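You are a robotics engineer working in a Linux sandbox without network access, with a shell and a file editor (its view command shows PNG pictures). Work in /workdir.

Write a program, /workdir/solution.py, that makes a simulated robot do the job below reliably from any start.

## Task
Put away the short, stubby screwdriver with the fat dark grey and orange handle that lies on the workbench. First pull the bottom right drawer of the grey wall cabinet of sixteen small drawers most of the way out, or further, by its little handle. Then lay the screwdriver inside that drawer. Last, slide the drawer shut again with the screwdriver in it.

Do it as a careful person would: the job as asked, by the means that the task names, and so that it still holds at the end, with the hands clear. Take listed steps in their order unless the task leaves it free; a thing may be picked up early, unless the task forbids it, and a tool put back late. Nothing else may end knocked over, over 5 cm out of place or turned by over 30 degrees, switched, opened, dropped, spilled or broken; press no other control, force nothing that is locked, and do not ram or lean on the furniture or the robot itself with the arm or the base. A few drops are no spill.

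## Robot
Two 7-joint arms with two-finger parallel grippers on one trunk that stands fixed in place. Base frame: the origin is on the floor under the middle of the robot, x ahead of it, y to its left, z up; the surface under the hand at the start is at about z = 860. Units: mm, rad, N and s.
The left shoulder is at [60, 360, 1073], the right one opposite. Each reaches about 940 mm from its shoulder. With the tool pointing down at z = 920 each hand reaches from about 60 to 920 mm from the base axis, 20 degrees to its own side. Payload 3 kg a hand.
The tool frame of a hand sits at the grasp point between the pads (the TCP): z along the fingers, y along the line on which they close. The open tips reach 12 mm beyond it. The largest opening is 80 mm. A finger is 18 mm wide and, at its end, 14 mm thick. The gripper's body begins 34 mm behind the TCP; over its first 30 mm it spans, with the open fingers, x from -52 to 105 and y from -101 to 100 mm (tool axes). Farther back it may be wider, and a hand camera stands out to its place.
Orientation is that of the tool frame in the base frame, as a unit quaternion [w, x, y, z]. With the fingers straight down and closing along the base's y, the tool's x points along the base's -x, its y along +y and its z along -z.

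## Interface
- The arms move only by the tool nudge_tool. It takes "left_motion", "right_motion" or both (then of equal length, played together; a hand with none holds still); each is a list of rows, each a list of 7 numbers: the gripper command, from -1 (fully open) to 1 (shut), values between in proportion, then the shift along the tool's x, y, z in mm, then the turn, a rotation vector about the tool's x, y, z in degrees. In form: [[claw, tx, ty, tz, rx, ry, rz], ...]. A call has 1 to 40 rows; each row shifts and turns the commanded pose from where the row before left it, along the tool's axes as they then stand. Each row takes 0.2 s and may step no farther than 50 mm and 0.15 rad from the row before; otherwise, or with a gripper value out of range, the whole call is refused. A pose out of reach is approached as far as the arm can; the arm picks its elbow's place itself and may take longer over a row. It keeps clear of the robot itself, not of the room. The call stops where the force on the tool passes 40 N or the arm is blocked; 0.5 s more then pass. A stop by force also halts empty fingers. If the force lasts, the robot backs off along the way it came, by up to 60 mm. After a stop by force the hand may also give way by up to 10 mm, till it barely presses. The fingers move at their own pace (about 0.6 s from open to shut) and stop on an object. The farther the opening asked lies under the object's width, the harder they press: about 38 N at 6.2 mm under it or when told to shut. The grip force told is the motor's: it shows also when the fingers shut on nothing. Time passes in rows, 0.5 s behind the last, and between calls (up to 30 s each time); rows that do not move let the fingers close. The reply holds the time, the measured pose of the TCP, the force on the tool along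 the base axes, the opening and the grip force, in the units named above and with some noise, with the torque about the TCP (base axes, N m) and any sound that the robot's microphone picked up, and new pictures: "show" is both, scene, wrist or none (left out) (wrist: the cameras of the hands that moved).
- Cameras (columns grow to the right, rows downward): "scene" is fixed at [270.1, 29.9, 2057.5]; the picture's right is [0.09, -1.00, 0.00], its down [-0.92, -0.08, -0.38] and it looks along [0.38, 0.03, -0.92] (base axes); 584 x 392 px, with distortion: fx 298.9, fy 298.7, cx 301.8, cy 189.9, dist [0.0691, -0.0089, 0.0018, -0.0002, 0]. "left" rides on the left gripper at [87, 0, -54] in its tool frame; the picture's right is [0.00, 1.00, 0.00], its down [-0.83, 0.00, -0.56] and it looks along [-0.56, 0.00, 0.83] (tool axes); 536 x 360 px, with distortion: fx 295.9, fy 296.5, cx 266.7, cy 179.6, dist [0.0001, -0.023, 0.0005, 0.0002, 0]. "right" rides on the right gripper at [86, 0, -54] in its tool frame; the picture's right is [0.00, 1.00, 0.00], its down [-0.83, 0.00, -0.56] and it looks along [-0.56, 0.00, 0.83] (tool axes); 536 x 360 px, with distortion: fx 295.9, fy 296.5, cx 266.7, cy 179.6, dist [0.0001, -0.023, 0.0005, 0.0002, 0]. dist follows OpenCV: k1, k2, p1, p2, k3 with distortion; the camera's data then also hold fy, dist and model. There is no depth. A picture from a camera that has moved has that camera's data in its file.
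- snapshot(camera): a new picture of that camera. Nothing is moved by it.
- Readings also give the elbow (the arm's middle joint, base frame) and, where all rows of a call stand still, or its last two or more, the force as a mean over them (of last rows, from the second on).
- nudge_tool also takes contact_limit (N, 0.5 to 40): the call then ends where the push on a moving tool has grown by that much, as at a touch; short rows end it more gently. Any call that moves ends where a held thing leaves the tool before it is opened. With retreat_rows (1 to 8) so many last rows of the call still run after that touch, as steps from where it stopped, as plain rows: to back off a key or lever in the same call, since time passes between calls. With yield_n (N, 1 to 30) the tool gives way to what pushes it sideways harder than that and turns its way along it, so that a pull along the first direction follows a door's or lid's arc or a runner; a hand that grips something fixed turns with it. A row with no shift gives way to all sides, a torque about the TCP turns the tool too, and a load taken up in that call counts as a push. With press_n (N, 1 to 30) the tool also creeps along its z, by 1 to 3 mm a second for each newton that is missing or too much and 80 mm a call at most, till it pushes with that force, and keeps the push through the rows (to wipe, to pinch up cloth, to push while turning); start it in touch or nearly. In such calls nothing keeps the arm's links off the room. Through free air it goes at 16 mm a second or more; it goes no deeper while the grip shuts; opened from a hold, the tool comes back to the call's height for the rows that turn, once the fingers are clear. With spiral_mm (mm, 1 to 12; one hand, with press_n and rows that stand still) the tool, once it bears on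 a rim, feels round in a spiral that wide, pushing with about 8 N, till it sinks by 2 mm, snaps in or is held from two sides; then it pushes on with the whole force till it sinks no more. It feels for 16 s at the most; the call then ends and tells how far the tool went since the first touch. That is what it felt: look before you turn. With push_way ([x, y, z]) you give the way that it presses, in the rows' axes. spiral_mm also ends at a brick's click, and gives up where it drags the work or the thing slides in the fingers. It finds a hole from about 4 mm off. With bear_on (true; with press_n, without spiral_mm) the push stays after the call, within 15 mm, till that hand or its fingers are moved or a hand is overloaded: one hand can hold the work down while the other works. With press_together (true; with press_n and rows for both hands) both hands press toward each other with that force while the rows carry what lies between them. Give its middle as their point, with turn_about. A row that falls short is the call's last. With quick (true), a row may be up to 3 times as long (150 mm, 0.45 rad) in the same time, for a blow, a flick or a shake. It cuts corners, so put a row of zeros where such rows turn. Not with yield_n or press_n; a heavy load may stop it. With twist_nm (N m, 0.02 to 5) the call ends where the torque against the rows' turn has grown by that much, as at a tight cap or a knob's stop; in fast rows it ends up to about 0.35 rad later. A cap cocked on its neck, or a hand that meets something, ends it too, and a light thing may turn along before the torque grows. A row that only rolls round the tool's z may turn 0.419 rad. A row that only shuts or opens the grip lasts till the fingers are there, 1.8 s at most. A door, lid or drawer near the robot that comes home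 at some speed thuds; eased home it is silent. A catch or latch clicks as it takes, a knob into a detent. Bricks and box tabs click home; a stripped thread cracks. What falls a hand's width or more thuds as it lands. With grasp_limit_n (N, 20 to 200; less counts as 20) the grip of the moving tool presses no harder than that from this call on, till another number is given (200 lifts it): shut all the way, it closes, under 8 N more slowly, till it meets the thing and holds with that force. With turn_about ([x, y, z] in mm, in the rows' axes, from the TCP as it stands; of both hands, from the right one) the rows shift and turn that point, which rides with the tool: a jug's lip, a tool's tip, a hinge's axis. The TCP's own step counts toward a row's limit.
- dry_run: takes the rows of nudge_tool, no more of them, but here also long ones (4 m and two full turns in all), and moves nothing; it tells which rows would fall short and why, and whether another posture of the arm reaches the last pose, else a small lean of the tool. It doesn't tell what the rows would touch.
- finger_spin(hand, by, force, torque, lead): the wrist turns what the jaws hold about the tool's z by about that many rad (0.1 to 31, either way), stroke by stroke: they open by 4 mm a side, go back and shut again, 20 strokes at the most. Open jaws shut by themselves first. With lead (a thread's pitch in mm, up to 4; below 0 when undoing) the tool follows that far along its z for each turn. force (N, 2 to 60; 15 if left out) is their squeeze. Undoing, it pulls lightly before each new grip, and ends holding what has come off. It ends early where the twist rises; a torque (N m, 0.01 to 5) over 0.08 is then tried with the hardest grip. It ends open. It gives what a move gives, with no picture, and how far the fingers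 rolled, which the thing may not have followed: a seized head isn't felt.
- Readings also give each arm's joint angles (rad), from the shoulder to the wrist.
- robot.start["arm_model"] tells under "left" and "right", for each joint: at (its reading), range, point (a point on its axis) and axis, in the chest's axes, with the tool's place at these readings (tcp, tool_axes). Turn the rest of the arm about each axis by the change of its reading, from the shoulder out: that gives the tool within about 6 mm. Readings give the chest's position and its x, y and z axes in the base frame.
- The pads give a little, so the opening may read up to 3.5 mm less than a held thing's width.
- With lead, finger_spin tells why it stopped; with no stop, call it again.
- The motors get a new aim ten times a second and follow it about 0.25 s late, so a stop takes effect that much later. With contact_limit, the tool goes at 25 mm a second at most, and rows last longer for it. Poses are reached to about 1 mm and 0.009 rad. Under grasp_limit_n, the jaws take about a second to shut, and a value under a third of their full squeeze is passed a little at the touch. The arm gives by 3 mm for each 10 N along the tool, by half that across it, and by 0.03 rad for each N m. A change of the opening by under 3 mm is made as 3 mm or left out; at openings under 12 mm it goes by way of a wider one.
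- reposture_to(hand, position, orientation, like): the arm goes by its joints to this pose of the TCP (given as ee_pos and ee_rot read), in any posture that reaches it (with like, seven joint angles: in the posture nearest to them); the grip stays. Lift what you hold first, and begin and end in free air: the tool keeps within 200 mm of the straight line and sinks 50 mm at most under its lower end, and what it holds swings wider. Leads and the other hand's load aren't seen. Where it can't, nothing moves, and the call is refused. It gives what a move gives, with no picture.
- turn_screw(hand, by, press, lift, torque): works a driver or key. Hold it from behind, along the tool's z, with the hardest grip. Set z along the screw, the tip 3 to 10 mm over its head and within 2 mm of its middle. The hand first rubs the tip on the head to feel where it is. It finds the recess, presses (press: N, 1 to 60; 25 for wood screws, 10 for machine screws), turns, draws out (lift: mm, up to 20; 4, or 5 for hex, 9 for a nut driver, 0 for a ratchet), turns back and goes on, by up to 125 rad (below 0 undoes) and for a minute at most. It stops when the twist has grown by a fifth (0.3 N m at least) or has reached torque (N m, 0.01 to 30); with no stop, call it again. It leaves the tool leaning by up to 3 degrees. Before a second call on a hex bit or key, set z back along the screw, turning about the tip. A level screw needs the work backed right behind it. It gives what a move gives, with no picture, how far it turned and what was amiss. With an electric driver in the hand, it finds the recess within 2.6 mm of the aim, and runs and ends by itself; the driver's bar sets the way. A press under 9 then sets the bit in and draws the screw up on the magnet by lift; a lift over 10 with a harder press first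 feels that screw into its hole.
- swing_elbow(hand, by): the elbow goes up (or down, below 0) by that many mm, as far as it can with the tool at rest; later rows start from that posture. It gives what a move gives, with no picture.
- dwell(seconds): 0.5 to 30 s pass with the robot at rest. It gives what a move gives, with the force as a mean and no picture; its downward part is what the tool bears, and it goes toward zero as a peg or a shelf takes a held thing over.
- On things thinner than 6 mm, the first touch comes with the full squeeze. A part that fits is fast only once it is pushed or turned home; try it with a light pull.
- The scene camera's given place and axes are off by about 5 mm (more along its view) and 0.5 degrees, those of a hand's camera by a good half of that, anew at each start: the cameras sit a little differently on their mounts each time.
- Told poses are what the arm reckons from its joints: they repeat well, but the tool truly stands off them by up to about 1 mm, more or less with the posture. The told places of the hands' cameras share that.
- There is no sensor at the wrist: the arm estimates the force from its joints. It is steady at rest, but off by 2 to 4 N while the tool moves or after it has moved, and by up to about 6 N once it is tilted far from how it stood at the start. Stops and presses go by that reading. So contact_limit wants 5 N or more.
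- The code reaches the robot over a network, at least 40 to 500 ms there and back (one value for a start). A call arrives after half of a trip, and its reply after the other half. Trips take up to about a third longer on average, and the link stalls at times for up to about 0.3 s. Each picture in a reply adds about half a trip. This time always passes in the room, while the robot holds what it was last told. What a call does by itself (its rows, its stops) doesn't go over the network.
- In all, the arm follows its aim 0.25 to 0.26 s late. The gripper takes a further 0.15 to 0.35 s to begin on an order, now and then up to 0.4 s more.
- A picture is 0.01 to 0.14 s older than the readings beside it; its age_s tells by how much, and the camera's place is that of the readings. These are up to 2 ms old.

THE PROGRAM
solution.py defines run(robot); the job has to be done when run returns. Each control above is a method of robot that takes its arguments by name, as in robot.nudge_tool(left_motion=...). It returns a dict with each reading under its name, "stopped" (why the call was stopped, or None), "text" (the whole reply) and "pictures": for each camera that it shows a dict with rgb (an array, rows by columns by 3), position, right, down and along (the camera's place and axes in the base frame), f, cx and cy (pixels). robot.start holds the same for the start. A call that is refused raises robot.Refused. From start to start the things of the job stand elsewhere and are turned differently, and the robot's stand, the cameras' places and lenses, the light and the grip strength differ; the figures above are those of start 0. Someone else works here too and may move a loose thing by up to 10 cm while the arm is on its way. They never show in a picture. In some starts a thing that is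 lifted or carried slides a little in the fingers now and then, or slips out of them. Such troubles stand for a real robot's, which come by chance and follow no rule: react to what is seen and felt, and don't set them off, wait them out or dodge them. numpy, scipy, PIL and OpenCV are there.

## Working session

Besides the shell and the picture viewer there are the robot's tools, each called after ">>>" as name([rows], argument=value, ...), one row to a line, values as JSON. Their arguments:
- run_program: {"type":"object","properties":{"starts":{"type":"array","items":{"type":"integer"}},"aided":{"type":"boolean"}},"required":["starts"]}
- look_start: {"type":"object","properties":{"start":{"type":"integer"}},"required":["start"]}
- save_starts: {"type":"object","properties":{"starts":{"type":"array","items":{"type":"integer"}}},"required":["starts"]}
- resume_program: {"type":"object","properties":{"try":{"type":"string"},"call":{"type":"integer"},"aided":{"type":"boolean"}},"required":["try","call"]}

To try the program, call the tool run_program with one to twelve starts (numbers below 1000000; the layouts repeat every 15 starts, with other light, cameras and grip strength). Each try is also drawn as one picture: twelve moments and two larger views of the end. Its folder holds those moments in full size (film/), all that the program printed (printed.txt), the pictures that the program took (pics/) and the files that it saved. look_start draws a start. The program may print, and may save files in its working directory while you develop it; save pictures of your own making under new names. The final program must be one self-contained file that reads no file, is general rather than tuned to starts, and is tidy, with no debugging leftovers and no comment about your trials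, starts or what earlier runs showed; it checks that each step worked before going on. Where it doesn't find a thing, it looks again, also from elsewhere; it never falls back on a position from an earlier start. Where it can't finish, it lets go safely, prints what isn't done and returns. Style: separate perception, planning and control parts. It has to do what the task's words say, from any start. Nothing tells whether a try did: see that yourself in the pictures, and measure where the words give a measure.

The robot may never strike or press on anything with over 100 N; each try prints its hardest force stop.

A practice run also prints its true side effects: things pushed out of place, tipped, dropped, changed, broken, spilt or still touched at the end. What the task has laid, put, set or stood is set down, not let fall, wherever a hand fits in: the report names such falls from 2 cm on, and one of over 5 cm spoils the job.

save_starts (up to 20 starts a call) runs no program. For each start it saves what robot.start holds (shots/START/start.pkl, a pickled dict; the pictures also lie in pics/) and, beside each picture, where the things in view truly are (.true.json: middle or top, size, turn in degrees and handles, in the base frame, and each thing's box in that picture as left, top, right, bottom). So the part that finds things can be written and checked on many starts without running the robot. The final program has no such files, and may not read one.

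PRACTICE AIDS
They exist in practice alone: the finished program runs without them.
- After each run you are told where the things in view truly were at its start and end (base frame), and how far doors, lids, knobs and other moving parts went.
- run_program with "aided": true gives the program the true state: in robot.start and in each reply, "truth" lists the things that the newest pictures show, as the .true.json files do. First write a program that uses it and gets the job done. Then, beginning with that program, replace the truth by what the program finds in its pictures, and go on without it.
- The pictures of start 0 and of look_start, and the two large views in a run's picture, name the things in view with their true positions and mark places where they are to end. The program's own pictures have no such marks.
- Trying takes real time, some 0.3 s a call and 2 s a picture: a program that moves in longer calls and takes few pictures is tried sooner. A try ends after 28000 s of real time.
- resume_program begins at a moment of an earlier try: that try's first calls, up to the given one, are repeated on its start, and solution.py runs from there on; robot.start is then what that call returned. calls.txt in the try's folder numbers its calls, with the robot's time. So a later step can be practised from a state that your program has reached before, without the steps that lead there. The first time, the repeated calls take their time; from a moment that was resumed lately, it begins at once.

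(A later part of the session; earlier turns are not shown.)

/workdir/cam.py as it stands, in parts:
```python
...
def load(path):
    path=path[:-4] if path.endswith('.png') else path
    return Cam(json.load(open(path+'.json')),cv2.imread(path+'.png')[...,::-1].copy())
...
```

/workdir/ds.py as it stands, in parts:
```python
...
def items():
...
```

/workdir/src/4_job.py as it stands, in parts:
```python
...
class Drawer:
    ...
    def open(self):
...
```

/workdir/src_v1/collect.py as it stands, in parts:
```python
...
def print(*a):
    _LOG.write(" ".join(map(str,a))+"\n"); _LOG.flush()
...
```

```bash
cd /workdir; cat src/2_plan.py src/3_control.py
```

```text
# ======================================================================================
# Planning
# ======================================================================================

HIGH_HOVER, LOW_HOVER = 250.0, 75.0
TRAVEL_Z = BENCH_Z + 265.0
TIP_CLEARANCE = 1.5
GREATEST_SHORTFALL = 12.0


class ArmModel:
    """Kinematics of one arm, to choose postures that have reach and joint travel to spare."""

    EASY = np.array([0.45, 0.2, 0.0, 1.7, 0.0, 1.1, 0.0])
    EASY_WEIGHT = np.array([0.5, 0.2, 1.0, 0.1, 0.5, 0.2, 0.15])
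    LEAST_ELBOW_BEND = 0.68
    LEAST_JOINT_ROOM = 0.06

    def __init__(self, start, side):
        model = start["arm_model"][side]
        chest = np.array(start["chest axes"]).T
        origin = np.array(start["chest position"])
        self.zero = np.array(model["at"])
        self.low, self.high = np.array(model["range"]).T
        self.points = np.array(model["point"]) @ chest.T + origin
        self.axes = unit(np.array(model["axis"]) @ chest.T)
        self.tool = Pose(chest @ model["tcp"] + origin,
                         Rotation.from_matrix(chest @ np.array(model["tool_axes"]).T).as_matrix())
        self.shoulder = self.points[0]

    def forward(self, joints):
        """The tool's pose, and a point on and the direction of each joint's axis."""
        rot, shift, points, axes = np.eye(3), np.zeros(3), [], []
        for point, axis, angle in zip(self.points, self.axes, joints - self.zero):
            points.append(rot @ point + shift)
            axes.append(rot @ axis)
            rot = rot @ turn(axis * angle)
            shift = points[-1] - rot @ point
        tool = Pose(rot @ self.tool.pos + shift, rot @ self.tool.rot)
        return tool, np.array(points), np.array(axes)

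    def _strain(self, joints, wanted):
        """Residuals that grow off the wanted posture and near the limits, and their slopes."""
        near_low = np.maximum(0.0, self.low + 0.5 - joints)
        near_low[3] = 2.0 * max(0.0, 1.1 - joints[3])
        near_high = np.maximum(0.0, joints - self.high + 0.5)
        residuals = np.r_[self.EASY_WEIGHT * (joints - wanted), 4 * near_low, 4 * near_high]
        low_slope = -4.0 * (near_low > 0)
        low_slope[3] *= 2.0
        slopes = np.vstack([np.diag(self.EASY_WEIGHT), np.diag(low_slope),
                            np.diag(4.0 * (near_high > 0))])
        return residuals, slopes

    def solve(self, pose, seed, wanted):
        """The posture for a pose that is closest to the wanted one, sought from a seed, or None."""
        def terms(joints):
            tool, points, axes = self.forward(joints)
            error = np.r_[tool.pos - pose.pos, 300.0 * tool.rot @ turn_between(pose.rot, tool.rot)]
            slopes = np.vstack([np.cross(axes, tool.pos - points).T, 300.0 * axes.T])
            strain, strain_slopes = self._strain(joints, wanted)
            return np.r_[error, strain], np.vstack([slopes, strain_slopes])

        joints = np.clip(seed, self.low, self.high)
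        for strictness in (0.02,) * 12 + (0.1,) * 8 + (2.0,) * 6:
            residuals, slopes = terms(joints)
            weights = np.r_[np.full(6, strictness), np.ones(len(residuals) - 6)]
            slopes = slopes * weights[:, None]
            step = np.linalg.solve(slopes.T @ slopes + 0.3 * np.eye(7),
                                   -slopes.T @ (residuals * weights))
            joints = joints + step * min(1.0, 0.5 / max(np.abs(step).max(), 1e-9))
        room = np.minimum(joints - self.low, self.high - joints).min()
        reached = np.linalg.norm(terms(joints)[0][:6]) < 1.0
        if reached and room > self.LEAST_JOINT_ROOM and joints[3] > self.LEAST_ELBOW_BEND:
            return joints
        return None

    def posture(self, *poses):
        """Joint angles for the first pose, from which the others can be reached, or None."""
        best, least = None, np.inf
        for forearm, wrist in ((0.0, 0.5), (0.0, -2.3), (-1.8, 0.5)):
            joints = self.EASY.copy()
            joints[4], joints[6] = forearm, wrist
            wanted, strain = self.EASY, 0.0
            for pose in reversed(poses):
                wanted = joints = self.solve(pose, joints, wanted)
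                if joints is None:
                    break
                strain += np.sum(self._strain(joints, self.EASY)[0] ** 2)
            if joints is not None and strain < least:
                best, least = joints, strain
        return best


def heading_of(frame):
    return np.degrees(np.arctan2(frame.rot[1, 0], frame.rot[0, 0]))


def camera_pose(eye, target):
    """The tool pose that puts the hand's camera at eye, looking at target, below the fingers."""
    sight = target - eye
    lean = np.degrees(np.arctan2(np.hypot(sight[0], sight[1]), -sight[2]))
    rot = tool_axes(lean - CAMERA_LEAN, np.degrees(np.arctan2(sight[1], sight[0])))
    return Pose(eye - rot @ CAMERA_AT, rot)


def rest_pose(side):
    return Pose(vec(230.0, 520.0 * SIDES[side], 1330.0), tool_axes(0.0))


def wall_poses(side):
    """Poses close to the robot from which a hand's camera scans the wall."""
    sign = SIDES[side]
    for y, swing, z in ((200.0, -10.0, 1330.0), (170.0, -25.0, 1260.0), (240.0, 15.0, 1400.0)):
        yield Pose(vec(500.0, sign * y, z), tool_axes(90.0 - CAMERA_LEAN, sign * swing))


def cabinet_poses(cabinet, side):
    """Poses from which a hand's camera sees the drawer from different directions."""
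    sign = SIDES[side]
    return [camera_pose(cabinet.at(-290.0, 50.0 + sign * 110.0, 150.0), cabinet.at(0.0, 50.0, 30.0)),
            camera_pose(cabinet.at(-210.0, 70.0, 50.0), cabinet.at(0.0, 70.0, 50.0))]


def tab_pose(cabinet, side, tip_gap, aside=0.0):
    """Level fingers above and below the tab, their tips tip_gap short of the shut front."""
    sign = SIDES[side]
    rot = cabinet.rot @ np.column_stack([vec(0, sign, 0), vec(0, 0, sign), vec(1, 0, 0)])
    return Pose(cabinet.at(-tip_gap - TIP_REACH, sign * aside, TAB_Z), rot)


def plan_tab_offset(arm, cabinet, side):
    """How far toward its shoulder the hand has to take the tab to reach it, or None."""
    for aside in (0.0, 7.0, 14.0):
        if arm.posture(tab_pose(cabinet, side, 0.0, aside)) is not None:
            return aside
    return None


def bench_poses(side):
    """Poses from which a hand's camera scans the bench, the likeliest first."""
    sign = SIDES[side]
    for x, y, z, tilt, swing in ((330, -20, 1250, -20, 0), (330, 270, 1250, -20, 0),
                                 (380, -120, 1250, -10, -30), (500, 100, 1130, 5, 0),
                                 (480, -130, 1130, 5, -15), (480, 330, 1130, 5, 0)):
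        yield Pose(vec(x, sign * y, z), tool_axes(tilt, sign * swing))


def has_headroom(cabinet, pulled, screwdriver):
    """Whether an upright hand over the screwdriver stays clear of the cabinet and its drawer."""
    x, y, _ = cabinet.local(screwdriver.at(NECK_AT))
    jut = pulled if abs(y) < PITCH_Y + HAND_RADIUS else 0.0
    return x < -(jut + TAB_DEPTH + HAND_RADIUS)


def finger_drop(rot):
    """How far below the TCP the fingertips reach."""
    return TIP_REACH * -rot[2, 2] + FINGER_HALF * abs(rot[2, 0])


@dataclass
class Grasp:
    """A way to take the lying screwdriver by its neck, with the fingertips just off the bench."""
    tilt: float
    mirrored: bool = False      # the camera stands over the tip instead of the butt

    def pose(self, screwdriver, height=0.0):
        rot = tool_axes(self.tilt, screwdriver.heading + 180.0 * self.mirrored)
        neck = screwdriver.at(NECK_AT)
        lowest = screwdriver.bulb[2] - BULB_RADIUS + TIP_CLEARANCE + finger_drop(rot)
        depth = (lowest - neck[2]) / -rot[2, 2]
        return Pose(neck - depth * rot[:, 2] + height * UP, rot)

    def hold(self):
        """The screwdriver so taken, in tool axes."""
        lying = lying_at(np.zeros(3), 0.0)
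        return pinched(self.pose(lying), lying)

    def reachable(self, arm, screwdriver):
        return arm.posture(self.pose(screwdriver, HIGH_HOVER), self.pose(screwdriver)) is not None


RELAY_GRASPS = (Grasp(-4.0), Grasp(4.0, mirrored=True))


def laying_pose(place, rot, held):
    """The tool pose at which the held screwdriver touches down with its handle at a place."""
    hanging = held_at(Pose(np.zeros(3), rot), held)
    height = max(hanging.extent(-UP), finger_drop(rot))
    return Pose(place - hanging.at(HANDLE_MIDDLE) * (1, 1, 0) + height * UP, rot)


@dataclass
class Delivery:
    """The way into the open drawer: before it, over it, just above the floor, and lowest."""
    before: Pose
    over: Pose
    near: Pose
    lowest: Pose
    joints: np.ndarray
    tilt: float
    shortfall: float    # the gap left under the screwdriver at the lowest pose


def delivery_at(arm, drawer, held, tilt):
    """Plan the way into the open drawer for one tilt of the tool; None if out of reach."""
    def fit(lean):
        rot = tool_axes(lean, heading_of(drawer))
        hanging = held_at(Pose(np.zeros(3), rot), held)
        inward = DRAWER_WALL + 6.0 + max(hanging.extent(-drawer.rot[:, 0]), 30.0)
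        return rot, inward, hanging.extent(-UP)

    rot, inward, hang = fit(tilt)
    angle = np.radians(tilt)
    palm_limit = DRAWER_RIM + 1.0 - PALM_BACK * np.cos(angle) + PALM_HALF * np.sin(angle)
    touch = DRAWER_FLOOR + hang
    lowest = Pose(drawer.at(inward, 0.0, max(palm_limit, touch - 4.0)), rot)
    near = Pose(drawer.at(inward, 0.0, max(palm_limit, touch) + 9.0), rot)
    if arm.posture(near) is None:
        return None
    for lean in tilt + np.array([4.0, 8.0, 12.0, 16.0]):
        rot, inward, hang = fit(lean)
        over = Pose(drawer.at(inward + 1.0, 0.0, DRAWER_RIM + 10.0 + max(hang, 20.0)), rot)
        before = over.shifted(drawer.rot @ vec(-170.0, 0.0, 0.0))
        joints = arm.posture(before, over, near)
        if joints is not None:
            return Delivery(before, over, near, lowest, joints, tilt, palm_limit - touch)
    return None


def plan_delivery(arm, drawer, held):
    """The steeper the tool, the deeper its fingers get before the palm meets the rim."""
    for tilt in np.arange(18.0, 62.0, 2.0):
        delivery = delivery_at(arm, drawer, held, tilt)
        if delivery is not None:
            return delivery if delivery.shortfall < GREATEST_SHORTFALL else None
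    return None


def plan_grasps(arm, drawer):
    """The grasps with which the butt will reach the drawer's floor, or nearly; the best first."""
    rated = []
    for tilt in (-4.0, -8.0, -12.0, -16.0, -22.0, 2.0, 8.0):
        delivery = plan_delivery(arm, drawer, Grasp(tilt).hold())
        if delivery is not None:
            rated.append((max(delivery.shortfall, -1.5) + 0.2 * abs(tilt + 4.0), tilt))
    return [Grasp(tilt) for _, tilt in sorted(rated)]


def relay_places(screwdriver):
    """Places along the bench, toward and past the robot's middle, to lay the screwdriver anew."""
    x, y, _ = screwdriver.at(HANDLE_MIDDLE)
    return [vec(x, y - np.sign(y) * way, BENCH_Z) for way in np.arange(0.0, abs(y) + 150.0, 50.0)]


def plan_relay(arm, grasp, places, taker, wanted):
    """A place and tool axes for one arm to lay down, after which the taker has its wanted grasp."""
    for place in places:
        for heading in (0.0, 45.0, -45.0, 90.0, -90.0, 135.0, -135.0, 180.0):
            rot = grasp.pose(lying_at(place, heading)).rot
            pose = laying_pose(place, rot, grasp.hold())
            laid = held_at(pose, grasp.hold())
            spare = [Screwdriver(laid.bulb + vec(0.0, y, 0.0), laid.axis) for y in (-20.0, 20.0)]
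            if (all(wanted.reachable(taker, thing) for thing in spare)
                    and arm.posture(Pose(vec(*pose.pos[:2], TRAVEL_Z), rot), pose) is not None):
                return place, rot
    return None


# ======================================================================================
# Control
# ======================================================================================

ROW_TIME, MAX_ROWS, MAX_ROW_TURN = 0.2, 40, 0.12
FREE_SPEED, CARRY_SPEED, NEAR_SPEED, FEEL_SPEED, TOUCH_SPEED = 190.0, 120.0, 25.0, 10.0, 4.0
TOUCH_FORCE, LIGHT_FORCE, BLOCK_FORCE = 6.0, 8.0, 12.0
GRIP_WIDTHS = (14.0, 32.0)


class Hand:
    """One arm with its gripper and camera. Keeps track of the pose last commanded."""

    def __init__(self, robot, side):
        self.robot, self.side = robot, side
        self.model = ArmModel(robot.start, side)
        self.mount = np.zeros(6)
        self.readings = robot.start
        self.aim = self.pose
        self.claw = self._claw(self.width)
        self.load = None        # what the fingers took, till they next move

    @property
    def pose(self):
        w, x, y, z = self.readings[f"{self.side}_ee_rot"]
        return Pose(np.array(self.readings[f"{self.side}_ee_pos"], float),
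                    Rotation.from_quat([x, y, z, w]).as_matrix())

    @property
    def width(self):
        return self.readings[f"{self.side}_grip_width"]

    @property
    def holding(self):
        return self.claw == 1.0 and GRIP_WIDTHS[0] < self.width < GRIP_WIDTHS[1]

    @staticmethod
    def _claw(width):
        return float(np.clip(1.0 - 2.0 * width / FULL_OPENING, -1.0, 1.0))

    def _play(self, rows, **options):
        self.readings = self.robot.nudge_tool(**{f"{self.side}_motion": rows}, **options)
        return not self.readings["stopped"]

    def _waypoints(self, goal, speed):
        """Poses along the straight way to the goal, one a row; fast ways ease in and out."""
        distance, angle = self.aim.gap(goal)
        count = int(np.ceil(max(distance / (speed * ROW_TIME), angle / MAX_ROW_TURN, 1.0)))
        steps = np.ones(count)
        if speed > NEAR_SPEED and count > 1:
            steps = np.r_[0.3, 0.7, steps[1:], 0.7, 0.3]
        return [self.aim.toward(goal, share) for share in np.cumsum(steps) / steps.sum()]

    def _rows(self, waypoints):
        rows = []
        for here, there in zip([self.aim] + waypoints, waypoints):
            rotation = np.degrees(turn_between(here.rot, there.rot))
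            rows.append([self.claw, *here.local(there.pos).tolist(), *rotation.tolist()])
        return rows

    def move(self, goal, speed=FREE_SPEED, guard=None):
        """Go straight to a pose. False if a touch, a block or a loss ended the move."""
        options = {} if guard is None else {"contact_limit": guard}
        waypoints = self._waypoints(goal, speed)
        for first in range(0, len(waypoints), MAX_ROWS):
            part = waypoints[first:first + MAX_ROWS]
            if not self._play(self._rows(part), **options):
                self.aim = self.pose
                return False
            self.aim = part[-1]
        return True

    def go(self, goal, speed=FREE_SPEED, guard=None):
        """Go straight to a pose and make sure that the tool has arrived."""
        if not self.move(goal, speed, guard):
            return False
        for _ in range(2):
            distance, angle = self.pose.gap(goal)
            if distance < 1.5 and angle < 0.015:
                return True
            self.wait()
            if self.pose.gap(goal)[0] > 1.5:
                self.aim = self.pose
                if not self.move(goal, min(speed, NEAR_SPEED), guard):
                    return False
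        return self._arrived(goal)

    def feel(self, goal, speed, guard):
        """Move toward a pose till something stops the tool twice at one place. True if it did."""
        while not self.move(goal, speed, guard):
            stop = self.pose
            creep = stop.toward(goal, min(1.0, 4.0 / max(stop.gap(goal)[0], 1e-6)))
            if not self.move(creep, TOUCH_SPEED, guard) and self.pose.gap(stop)[0] < 1.5:
                return True
        return False

    def descend(self, goal, beyond=0.0):
        """Come down on a pose, and so much beyond it, ever more slowly, till a touch."""
        for height, speed in ((45.0, NEAR_SPEED), (5.0, FEEL_SPEED), (-beyond, TOUCH_SPEED)):
            if self.feel(goal.shifted(height * UP), speed, LIGHT_FORCE):
                return

    def travel(self, goal, *then, joints=None):
        """Go through free air to a pose, in a posture that suits the poses that follow."""
        joints = self.model.posture(goal, *then) if joints is None else joints
        if joints is None:
            return False
        self.rise(min(TRAVEL_Z, goal.pos[2]))
        for detour in (None, self.aim.toward(goal, 0.5), goal):
            if detour is not None and not self.move(detour):
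                return False
            x, y, z, w = Rotation.from_matrix(goal.rot).as_quat().tolist()
            try:
                self.readings = self.robot.reposture_to(
                    hand=self.side, position=goal.pos.tolist(), orientation=[w, x, y, z],
                    like=joints.tolist())
                break
            except self.robot.Refused:
                continue
        return self._arrived(goal)

    def _arrived(self, goal):
        distance, angle = self.pose.gap(goal)
        arrived = not self.readings["stopped"] and distance < 4.0 and angle < 0.04
        self.aim = goal if arrived else self.pose
        return arrived

    def rise(self, height):
        """Go straight up to a height, gently at first, if the tool is lower."""
        for level, speed in ((min(height, self.aim.pos[2] + 15.0), NEAR_SPEED), (height, CARRY_SPEED)):
            if level > self.aim.pos[2] + 1.0:
                self.move(self.aim.shifted((level - self.aim.pos[2]) * UP), speed)

    def wait(self):
        self._play([[self.claw, 0, 0, 0, 0, 0, 0]] * 2)

    def jaws(self, width):
        """Open or shut the fingers to a width; gives the width that they came to."""
        self.claw, self.load = self._claw(width), None
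        self._play([[self.claw, 0, 0, 0, 0, 0, 0]])
        return self.width

    def look(self):
        picture = self.robot.snapshot(camera=self.side)["pictures"][self.side]
        return View(picture, self.mount)
```

```bash
cd /workdir; cat src/4_job.py; cat src/9_debug.py
```

```text
# ======================================================================================
# The job
# ======================================================================================

TAB_OPENING, GRASP_OPENING, RELEASE_OPENING = 18.0, 38.0, 30.0
NECK_WIDTHS = (18.0, 25.0)
STANDOFF = 110.0
SURE, LIKELY, POSSIBLE = 0.6, 0.45, 0.3


def locate_cabinet(hands):
    """Scan the wall till the views agree. Gives the cabinet and the views that showed it."""
    sightings, headings = [], (0.0,)
    for poses in zip(*(wall_poses(hand.side) for hand in hands)):
        for hand, pose in zip(hands, poses):
            if hand.travel(pose):
                view = hand.look()
                cabinet, score = find_cabinet(view, headings)
                if score > 0.25:
                    sightings.append((score, cabinet, view))
        for _, cabinet, _ in sorted(sightings, key=lambda sighting: -sighting[0]):
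            alike = [(score, view) for score, other, view in sightings if cabinet.gap(other)[0] < 35.0]
            if sum(score for score, _ in alike) > 0.75:
                return cabinet, [view for _, view in alike]
        headings = np.arange(-20.0, 21.0, 4.0)
    raise Failure("the cabinet was not found")


class Drawer:
    """The bottom right drawer, and the hand that works it."""

    def __init__(self, hands):
        self.cabinet, views = locate_cabinet(hands)
        self.hand, self.other = sorted(
            hands, key=lambda hand: np.linalg.norm(hand.model.shoulder - self.cabinet.pos))
        self.views = [view for view in views if view.mount is self.hand.mount]
        self.aside = 0.0
        self.pulled = 0.0

    @property
    def frame(self):
        return Pose(self.cabinet.at(-self.pulled, 0.0, 0.0), self.cabinet.rot)

    def leaves_room(self, screwdriver):
        return has_headroom(self.cabinet, self.pulled, screwdriver)

    def _tab(self, gap):
        return tab_pose(self.cabinet, self.hand.side, gap, self.aside)

    def _gap(self):
        return -self.cabinet.local(self.hand.pose.pos)[0] - TIP_REACH

    def _look(self):
        """Refine the cabinet with a new view; True if that view agrees with it."""
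        self.views.append(self.hand.look())
        self.cabinet, agreeing = fit_cabinet(self.views, self.cabinet)
        note("look", self.cabinet.pos, agreeing, self.hand.mount)
        return agreeing >= 8

    def survey(self):
        """Measure the cabinet from close by, which also calibrates the hand's camera."""
        self.other.travel(rest_pose(self.other.side))
        agreed = [self.hand.travel(pose) and self._look()
                  for pose in cabinet_poses(self.cabinet, self.hand.side)]
        self.hand.move(self.hand.aim.shifted(-70.0 * self.cabinet.rot[:, 0]))
        if not any(agreed):
            raise Failure("the cabinet was not recognised from close by")
        self.aside = plan_tab_offset(self.hand.model, self.cabinet, self.hand.side)
        if self.aside is None:
            raise Failure("the drawer's handle is out of reach")

    def face(self):
        """Bring the hand level before the drawer, with the fingers ready for the tab."""
        gap = max(self.pulled + STANDOFF, 170.0)
        if not self.hand.travel(self._tab(gap), self._tab(0.0)):
            raise Failure("the hand did not get before the drawer")
        self.hand.jaws(TAB_OPENING)

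    def leave(self):
        """Draw the level fingers straight back from the drawer."""
        self.hand.jaws(TAB_OPENING)
        self.hand.move(self._tab(self._gap() + 25.0), NEAR_SPEED)
        self.hand.go(self._tab(max(self.pulled + STANDOFF, 170.0)))

    def _push_home(self):
        """Push on the drawer's front till it stops. Gives the gap left, or None with no stop."""
        self.hand.go(self._tab(self.pulled + TAB_DEPTH + 12.0), CARRY_SPEED)
        stopped = (self.hand.feel(self._tab(8.0), NEAR_SPEED, BLOCK_FORCE)
                   or self.hand.feel(self._tab(-7.0), TOUCH_SPEED, TOUCH_FORCE))
        return self._gap() if stopped else None

    def _pinch(self):
        """Feel for the shut front, close on the tab, and take the cabinet's place from both."""
        gap = self._push_home()
        note("front", gap)
        if gap is None or gap > 5.0:
            return False
        self.cabinet = Pose(self.cabinet.at(-gap, 0.0, 0.0), self.cabinet.rot)
        self.pulled = 0.0
        self.hand.move(self._tab(3.0), NEAR_SPEED)
        if not 0.8 < self.hand.jaws(0.0) < 7.0:
            return False
        for _ in range(3):
            rise = self.hand.pose.pos[2] - self.hand.aim.pos[2]
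            note("rise", rise)
            if abs(rise) < 0.4:
                break
            self.cabinet = self.cabinet.shifted(rise * UP)
            self.hand.move(self._tab(3.0), NEAR_SPEED)
        return True

    def _pull(self):
        """Draw the pinched tab out to the drawer's stop; True if it came all the way."""
        start = self._gap()
        if not self.hand.feel(self._tab(start + DRAWER_TRAVEL - 12.0), NEAR_SPEED, BLOCK_FORCE):
            self.hand.feel(self._tab(start + DRAWER_TRAVEL + 8.0), TOUCH_SPEED, LIGHT_FORCE)
        self.pulled = self._gap() - start
        note("pulled", self.pulled, self.hand.width)
        return self.hand.width > 0.8 and self.pulled > DRAWER_TRAVEL - 8.0

    def open(self):
        self.face()
        for _ in range(3):
            if self.pulled == 0.0:
                self._look()
                self.hand.go(self._tab(90.0))
                self._look()
            opened = self._pinch() and self._pull()
            self.leave()
            if opened:
                return
        raise Failure("the drawer did not come out")

    def shows_screwdriver(self):
        """Look through the drawer's front, from where the hand faces it."""
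        clarity = orange_in_drawer(self.hand.look(), self.frame)
        note("orange", clarity)
        return clarity > 0.09

    def shut(self):
        for _ in range(3):
            gap = self._push_home()
            note("shut", gap)
            self.pulled = max(self._gap(), 0.0)
            self.leave()
            if gap is not None and gap < 1.5:
                return
        raise Failure("the drawer does not go all the way in")


class Load:
    """The screwdriver in a hand: where it lay, and where it now sits, in tool axes."""

    def __init__(self, hand, screwdriver):
        self.hand = hand
        self.origin, self.taken_at = screwdriver, hand.pose
        self.held = pinched(hand.pose, screwdriver)
        self.pattern = Pattern(hand.look(), hand.pose, self.held)

    def check(self):
        """Follow a slide in the fingers. False if the screwdriver is gone or not recognised."""
        self.hand.wait()
        if not self.hand.holding:
            note("lost")
            return False
        seen = self.pattern.follow(self.hand.look(), self.hand.pose, self.held)
        note("hold", self.hand.width, seen)
        if seen.score > LIKELY:
            self.held = seen
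        return seen.score > LIKELY


def sightings(robot, drawer):
    """Scan the bench from more and more places, and yield what may be the screwdriver:
    a sure sighting at once, and the best of the doubtful ones at the end."""
    hand, found, given = drawer.hand, [], []

    def best(least):
        for thing in sorted(found, key=lambda thing: -thing.score):
            known = any(np.linalg.norm(thing.bulb - other.bulb) < 40.0 for other in given)
            if thing.score > least and not known and drawer.leaves_room(thing):
                given.append(thing)
                note("search", thing.bulb, round(thing.heading), round(thing.score, 2))
                yield thing

    for pose in bench_poses(hand.side):
        if hand.travel(pose):
            found += find_screwdrivers(hand.look())
            yield from best(SURE)
    found += find_screwdrivers(View(robot.snapshot(camera="scene")["pictures"]["scene"]))
    yield from islice(best(POSSIBLE), 3)


def sight(hand, drawer, expected):
    """The screwdriver as the hand's camera now sees it, not far from where expected, or None."""
    for thing in find_screwdrivers(hand.look()):
        near = np.linalg.norm(thing.bulb - expected.bulb) < 150.0
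        if thing.score > LIKELY and near and drawer.leaves_room(thing):
            note("sight", thing.bulb, round(thing.heading), round(thing.score, 2))
            return thing
    note("no sight")
    return None


def home_in(hand, drawer, screwdriver, grasps):
    """Hover ever closer till the screwdriver stays where expected.

    Gives the screwdriver as last seen (None if it is gone) and the grasp (None if out of reach).
    """
    grasp, height = None, HIGH_HOVER
    for _ in range(8):
        if height == HIGH_HOVER:
            grasp = next((way for way in grasps if way.reachable(hand.model, screwdriver)), None)
            if not (grasp and hand.travel(grasp.pose(screwdriver, height), grasp.pose(screwdriver))):
                return screwdriver, None
        else:
            hand.go(grasp.pose(screwdriver, height), CARRY_SPEED)
        expected, screwdriver = screwdriver, sight(hand, drawer, screwdriver)
        if screwdriver is None:
            break
        if height == LOW_HOVER and screwdriver.off(expected) < 10.0:
            return screwdriver, grasp
        height = LOW_HOVER if screwdriver.off(expected) < 20.0 else HIGH_HOVER
    return None, None


def pick_up(hand, screwdriver, grasp):
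    """Take the screwdriver from the low hover and lift it. True if the hand then has it."""
    hand.jaws(GRASP_OPENING)
    hand.go(grasp.pose(screwdriver, LOW_HOVER), NEAR_SPEED)
    hand.descend(grasp.pose(screwdriver))
    note("down", hand.pose.pos - grasp.pose(screwdriver).pos)
    low_enough = hand.pose.gap(grasp.pose(screwdriver))[0] < 5.5
    if low_enough and NECK_WIDTHS[0] < hand.jaws(0.0) < NECK_WIDTHS[1]:
        hand.load = Load(hand, screwdriver)
        hand.rise(TRAVEL_Z)
        return hand.holding
    hand.jaws(GRASP_OPENING)
    hand.rise(TRAVEL_Z)
    return False


def lay_down(hand, place, rot, leeway):
    """Set the held screwdriver down by feel, with its handle at a place, and rise from it.

    Gives it as it was let go; None, and keeps it, if stopped higher than the leeway allows.
    """
    pose, laid = laying_pose(place, rot, hand.load.held), None
    if hand.travel(Pose(vec(*pose.pos[:2], TRAVEL_Z), rot), pose):
        hand.descend(pose, beyond=5.0)
        if hand.pose.gap(pose)[0] < leeway:
            laid = held_at(hand.pose, hand.load.held)
            hand.jaws(GRASP_OPENING)
        hand.rise(TRAVEL_Z)
    return laid


def put_back(hand):
    """If the hand still has the screwdriver, lay it down where it was taken."""
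    if hand.load is not None and hand.holding:
        place = hand.load.origin.at(HANDLE_MIDDLE) * (1, 1, 0) + BENCH_Z * UP
        lay_down(hand, place, hand.load.taken_at.rot, leeway=50.0)


def relay(drawer, screwdriver, wanted):
    """Lay the screwdriver anew, with either hand, so that the drawer's hand can take it.

    Gives the screwdriver as it was laid, or None.
    """
    worker, helper, laid = drawer.hand, drawer.other, None
    worker.travel(next(bench_poses(worker.side)))
    bench = worker.look()
    here, *elsewhere = relay_places(screwdriver)
    places = [here] + [place for place in elsewhere if is_bare(bench, place)]
    for hand in (worker, helper):
        if hand is helper and not worker.travel(rest_pose(worker.side)):
            break
        screwdriver, grasp = home_in(hand, drawer, screwdriver, RELAY_GRASPS)
        spot = grasp and plan_relay(hand.model, grasp, places, worker.model, wanted)
        note("relay", hand.side, grasp, spot, len(places))
        if spot and pick_up(hand, screwdriver, grasp):
            laid = lay_down(hand, *spot, leeway=10.0)
        put_back(hand)
        if spot or screwdriver is None:
            break
    helper.travel(rest_pose(helper.side))
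    return laid


def locate_screwdriver(robot, drawer, grasps):
    """Search till the drawer's hand hovers over the screwdriver. Gives it and a grasp, or None."""
    for sighting in sightings(robot, drawer):
        screwdriver, grasp = home_in(drawer.hand, drawer, sighting, grasps)
        if grasp is None and screwdriver is not None and screwdriver.score > LIKELY:
            screwdriver = relay(drawer, screwdriver, grasps[0])
            if screwdriver is not None:
                screwdriver, grasp = home_in(drawer.hand, drawer, screwdriver, grasps)
        if grasp is not None:
            return screwdriver, grasp
    return None


def deliver(drawer):
    """Lay the held screwdriver in the open drawer and back out. True if it was let go there."""
    hand = drawer.hand

    def replan():
        way = hand.load.check() and plan_delivery(hand.model, drawer.frame, hand.load.held)
        note("delivery", way and (way.tilt, way.shortfall))
        return way

    way = replan()
    way = way and hand.travel(way.before, joints=way.joints) and replan()
    if not (way and hand.go(way.before, CARRY_SPEED)):
        return False
    laid = False
    if hand.go(way.over, CARRY_SPEED):
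        way = replan() or way
        laid = (hand.holding and hand.go(way.over, NEAR_SPEED)
                and hand.go(way.near, NEAR_SPEED, BLOCK_FORCE))
        if laid:
            hand.move(way.lowest, TOUCH_SPEED, TOUCH_FORCE)
            note("low", hand.pose.pos - way.lowest.pos)
            hand.jaws(RELEASE_OPENING)
        hand.feel(way.over, NEAR_SPEED, BLOCK_FORCE)
    hand.go(way.before, CARRY_SPEED)
    return laid


def stow(robot, drawer):
    """Get the screwdriver into the open drawer; the hand ends facing the drawer."""
    hand = drawer.hand
    grasps = plan_grasps(hand.model, drawer.frame)
    if not grasps:
        raise Failure("the inside of the drawer is out of reach")
    laid, vain_searches = False, 0
    for _ in range(8):
        target = locate_screwdriver(robot, drawer, grasps)
        if target is None:
            vain_searches += 1
            if laid or vain_searches == 3:
                break
        elif not pick_up(hand, *target):
            grasps = grasps[1:] + grasps[:1]
        else:
            laid = deliver(drawer)
            put_back(hand)
            drawer.face()
            if drawer.shows_screwdriver():
                return
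    if not laid:
        raise Failure("the screwdriver could not be found, taken or laid in")
    drawer.face()


def stand_down(hands):
    """Put down whatever is held and bring the hands to rest, clear of everything."""
    for hand in hands:
        put_back(hand)
        hand.travel(rest_pose(hand.side))


def run(robot):
    hands = [Hand(robot, side) for side in SIDES]
    to_do = ["pull the drawer out", "lay the screwdriver in it", "slide the drawer shut"]
    try:
        drawer = Drawer(hands)
        drawer.survey()
        drawer.open()
        to_do.pop(0)
        stow(robot, drawer)
        to_do.pop(0)
        drawer.shut()
        if drawer.shows_screwdriver():
            print("Done: the screwdriver is in the shut drawer.")
        else:
            print("The drawer is shut, but the screwdriver laid in it does not show from outside.")
    except (Failure, robot.Refused) as trouble:
        print(f"Stopped: {trouble}. Not done: {'; '.join(to_do)}.")
    stand_down(hands)


import json
np.set_printoptions(precision=2, suppress=True, linewidth=200)
_LOG = open("log.txt", "w")
_N = [0]
def note(*a):
    _LOG.write("   # " + " ".join(map(str, a)) + "\n"); _LOG.flush()
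def _wrap(name):
    f = getattr(Hand, name)
    def g(self, *a, **k):
        r = f(self, *a, **k)
        L = self.readings
        _LOG.write(f"t={L['t']:.1f} {self.side[0]} {name} -> {r} at={self.pose.pos} err={self.pose.pos-self.aim.pos} F={L[self.side+'_ft_force']} w={self.width} {(L.get('stopped') or '')[:90]} {L.get('sounds') or L.get('sound') or ''}\n"); _LOG.flush()
        return r
    setattr(Hand, name, g)
for _n in ("move", "travel", "jaws"): _wrap(_n)
def _look(self):
    p = self.robot.snapshot(camera=self.side)["pictures"][self.side]
    n = f"d{_N[0]:02d}"; _N[0] += 1
    cv2.imwrite(n + ".png", p["rgb"][..., ::-1])
    d = {k: (v.tolist() if hasattr(v, "tolist") else v) for k, v in p.items() if k != "rgb"}
    d.update(side=self.side, tool_pos=self.pose.pos.tolist(), tool_rot=self.pose.rot.tolist(), mount=self.mount.tolist())
    json.dump(d, open(n + ".json", "w")); note("picture", n)
    return View(p, self.mount)
Hand.look = _look
```

```bash
cd /workdir; rm -rf src_v2; cp -r src src_v2; cat ed.py; cat ev.sh; cat src/8_fault.py; awk 'length > 100 {print FILENAME": "FNR": "length}' src/0_head.py src/1a_view.py src/1b_cab.py src/1c_sd.py src/2_plan.py src/3_control.py src/4_job.py; python3 -m pyflakes --version; ls shots | head -50; ls runs
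```

```text
def edit(p,*pairs):
    s=open(p).read()
    for a,b in pairs:
        assert s.count(a)==1,(p,s.count(a),a)
        s=s.replace(a,b)
    open(p,'w').write(s)
def between(p,a,b,new):
    s=open(p).read(); i=s.index(a); j=s.index(b,i) if b else len(s)
    open(p,'w').write(s[:i]+new+s[j:])
#!/bin/bash
# one line of events per run
for r in "$@"; do echo -n "${r##*start}: "; python3 - $r <<'P'
import sys,re
out=[]
for l in open(sys.argv[1]+'/log.txt'):
    l=re.sub(r'np.float(32|64)|array','',l)
    if l.startswith('   # '):
        w=l.split()
        nums=[float(x) for x in re.findall(r'-?\d+\.?\d*',l)]
        k=w[1]
        if k in('search','sight'): out.append(f"{k[:2]}({nums[0]:.0f},{nums[1]:.0f},{nums[3]:.0f},{nums[4]:.2f})")
        elif k=='down': out.append(f"dn{nums[2]:.1f}")
        elif k=='pinched': out.append(f"pin({nums[0]:.2f},{nums[1]:.1f})")
        elif k=='hold': out.append(f"h(w{nums[0]:.0f} {nums[1]:.0f},{nums[3]:.0f},{nums[6]*57:.0f}° {nums[7]:.2f})")
        elif k=='delivery': out.append("d("+",".join(f"{n:.0f}" for n in nums)+")")
        elif k=='low': out.append(f"low{nums[2]:.1f}")
        elif k in('orange','shut','pulled'): out.append(f"{k[:2]}{nums[0]:.2f}" if nums else k+"None")
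        elif k in('lost','no','relay'): out.append(l.strip()[2:60].upper())
    elif 'travel -> False' in l: out.append('TRAVELFAIL')
    elif 'move -> False' in l and 'changed by as much' not in l: out.append('STOP:'+l.split(' w=')[1][5:60].strip())
print(' '.join(out))
P
done

_real_run = run
def _drop(hand):
    load = hand.load; hand.jaws(45.0); hand.wait(); hand.jaws(0.0); hand.load = load; note("no DROPPED", hand.pose.pos)
def run(robot):
    g = globals()
    t = [t for t in robot.start["truth"] if t["name"] == "stubby screwdriver"][0]
    key = min(CASES, key=lambda k: abs(k[0] - t["centre"][0]) + abs(k[1] - t["centre"][1])); kind, arg = CASES[key]
    count = [0]
    if kind in ("drop", "blind"):
        check = Load.check
        def patched(self):
            count[0] += 1
            if count[0] == arg:
                if kind == "blind": note("no BLIND"); return False
                _drop(self.hand)
            return check(self)
        Load.check = patched
    if kind == "low":
        init = Load.__init__
        def patched(self, hand, s):
            init(self, hand, s); count[0] += 1
            if count[0] == 1: hand.rise(hand.pose.pos[2] + arg); _drop(hand)
        Load.__init__ = patched
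    if kind == "move":
        real = g["stow"]
        def patched(robot, drawer):
            side, mirrored, dx, dy, heading = arg
            hand = drawer.hand if drawer.hand.side == side else drawer.other
            s = next(sightings(robot, drawer)); drawer.hand.travel(rest_pose(drawer.hand.side))
            s, grasp = home_in(hand, drawer, s, [RELAY_GRASPS[mirrored]])
            pick_up(hand, s, grasp)
            note("no MOVED", lay_down(hand, s.at(30) * (1, 1, 0) + vec(dx, dy, BENCH_Z), grasp.pose(lying_at(s.bulb, heading)).rot, 10.0))
            hand.travel(rest_pose(hand.side))
            real(robot, drawer)
        g["stow"] = patched
    _real_run(robot)
CASES = {(337, 149): ("move", ("left", 0, 30, 230, 26)), (362, 342): ("move", ("right", 0, -67, -60, 25)), (370, 133): ("low", 120.0),
         (349, 60): ("drop", 3), (310, -60): ("drop", 1), (352, -31): ("move", ("left", 0, -50, -160, 0))}
src/0_head.py: 134: 114
src/0_head.py: 145: 101
src/1a_view.py: 15: 102
src/1b_cab.py: 20: 101
src/1b_cab.py: 45: 107
src/1b_cab.py: 83: 102
src/1c_sd.py: 51: 101
src/1c_sd.py: 59: 106
src/1c_sd.py: 232: 110
src/2_plan.py: 120: 101
src/3_control.py: 130: 103
src/4_job.py: 22: 103
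src/4_job.py: 214: 101
0
1
10
11
12
13
14
15
16
17
18
19
2
3
4
5
6
7
8
9
002_start1
003_start0
004_start0
005_start0
006_start0
007_start4
007_start9
008_start0
008_start1
008_start10
008_start11
008_start12
008_start13
008_start2
008_start3
008_start5
008_start6
008_start7
008_start8
009_start20
009_start21
010_start22
010_start23
010_start24
010_start25
010_start26
010_start27
010_start28
010_start29
010_start30
010_start31
010_start32
010_start33
011_start1001
011_start36
011_start39
011_start42
011_start50003
011_start777004
012_start123456
012_start60
012_start61
012_start62
012_start63
012_start65
012_start654321
012_start67
012_start70
012_start73
012_start74
012_start99999
013_start60
013_start61
013_start63
013_start65
013_start74
013_start99999
014_start0
014_start11
014_start12
014_start13
014_start4
014_start8
015_start11
015_start12
015_start13
015_start14
015_start4
015_start5
python3.13: No module named pyflakes
```

```bash
cd /workdir; python3 - <<'E'
import json,glob
for s in range(15):
    fs=sorted(glob.glob(f'shots/{s}/pics/*scene*.true.json'))
    if not fs: continue
    d=json.load(open(fs[0]))
    it = d if isinstance(d,list) else d.get('things',d)
    if s==0: print(json.dumps(d)[:1500])
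    for t in (it if isinstance(it,list) else []):
        n=t.get('name','')
        if 'stubby' in n or 'screwdriver' in n or 'bench' in n: print(s,{k:v for k,v in t.items() if k!='box'})
E
```

```text
{"time_s": 0.0, "things": [{"name": "bottom right small parts cabinet drawer", "centre": [964.0, -56.0, 1199.0], "handles": [[881.0, -56.0, 1214.0]], "moves": "slides", "axis": [-1.0, 0.0, 0.0], "now": 0.0, "shut_open": [0.0, 125.0], "box": [327, 112, 355, 125]}, {"name": "stubby screwdriver", "centre": [448.0, 187.0, 872.0], "size": [97.0, 30.0, 30.0], "yaw": -21.0, "tilt": 6, "foot_top_z": [851.0, 892.0], "box": [254, 250, 269, 274]}, {"name": "bottom right small parts cabinet drawer inside", "top": [965.0, -56.0, 1182.0], "size": [83.0, 145.0], "yaw": -90.0}]}
0 {'name': 'stubby screwdriver', 'centre': [448.0, 187.0, 872.0], 'size': [97.0, 30.0, 30.0], 'yaw': -21.0, 'tilt': 6, 'foot_top_z': [851.0, 892.0]}
1 {'name': 'stubby screwdriver', 'centre': [437.0, 189.0, 872.0], 'size': [97.0, 30.0, 30.0], 'yaw': 156.0, 'tilt': 6, 'foot_top_z': [851.0, 892.0]}
2 {'name': 'stubby screwdriver', 'centre': [303.0, 3.0, 872.0], 'size': [97.0, 30.0, 30.0], 'yaw': 159.0, 'tilt': 6, 'foot_top_z': [851.0, 892.0]}
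3 {'name': 'stubby screwdriver', 'centre': [365.0, 255.0, 872.0], 'size': [97.0, 30.0, 30.0], 'yaw': -15.0, 'tilt': 6, 'foot_top_z': [851.0, 892.0]}
4 {'name': 'stubby screwdriver', 'centre': [362.0, 342.0, 872.0], 'size': [97.0, 30.0, 30.0], 'yaw': 25.0, 'tilt': 6, 'foot_top_z': [851.0, 892.0]}
5 {'name': 'stubby screwdriver', 'centre': [310.0, -60.0, 872.0], 'size': [97.0, 30.0, 30.0], 'yaw': 0.0, 'tilt': 6, 'foot_top_z': [851.0, 892.0]}
6 {'name': 'stubby screwdriver', 'centre': [449.0, -140.0, 872.0], 'size': [97.0, 30.0, 30.0], 'yaw': -72.0, 'tilt': 6, 'foot_top_z': [851.0, 892.0]}
7 {'name': 'stubby screwdriver', 'centre': [391.0, -47.0, 872.0], 'size': [97.0, 30.0, 30.0], 'yaw': -10.0, 'tilt': 6, 'foot_top_z': [851.0, 892.0]}
8 {'name': 'stubby screwdriver', 'centre': [301.0, -13.0, 872.0], 'size': [97.0, 30.0, 30.0], 'yaw': -161.0, 'tilt': 6, 'foot_top_z': [851.0, 892.0]}
9 {'name': 'stubby screwdriver', 'centre': [320.0, -121.0, 872.0], 'size': [97.0, 30.0, 30.0], 'yaw': -74.0, 'tilt': 6, 'foot_top_z': [851.0, 892.0]}
10 {'name': 'stubby screwdriver', 'centre': [373.0, -87.0, 872.0], 'size': [97.0, 30.0, 30.0], 'yaw': 4.0, 'tilt': 6, 'foot_top_z': [851.0, 892.0]}
11 {'name': 'stubby screwdriver', 'centre': [370.0, 133.0, 872.0], 'size': [97.0, 30.0, 30.0], 'yaw': 20.0, 'tilt': 6, 'foot_top_z': [851.0, 892.0]}
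12 {'name': 'stubby screwdriver', 'centre': [337.0, 149.0, 872.0], 'size': [97.0, 30.0, 30.0], 'yaw': 26.0, 'tilt': 6, 'foot_top_z': [851.0, 892.0]}
13 {'name': 'stubby screwdriver', 'centre': [349.0, 60.0, 872.0], 'size': [97.0, 30.0, 30.0], 'yaw': 43.0, 'tilt': 6, 'foot_top_z': [851.0, 892.0]}
14 {'name': 'stubby screwdriver', 'centre': [352.0, -31.0, 872.0], 'size': [97.0, 30.0, 30.0], 'yaw': -89.0, 'tilt': 6, 'foot_top_z': [851.0, 892.0]}
```

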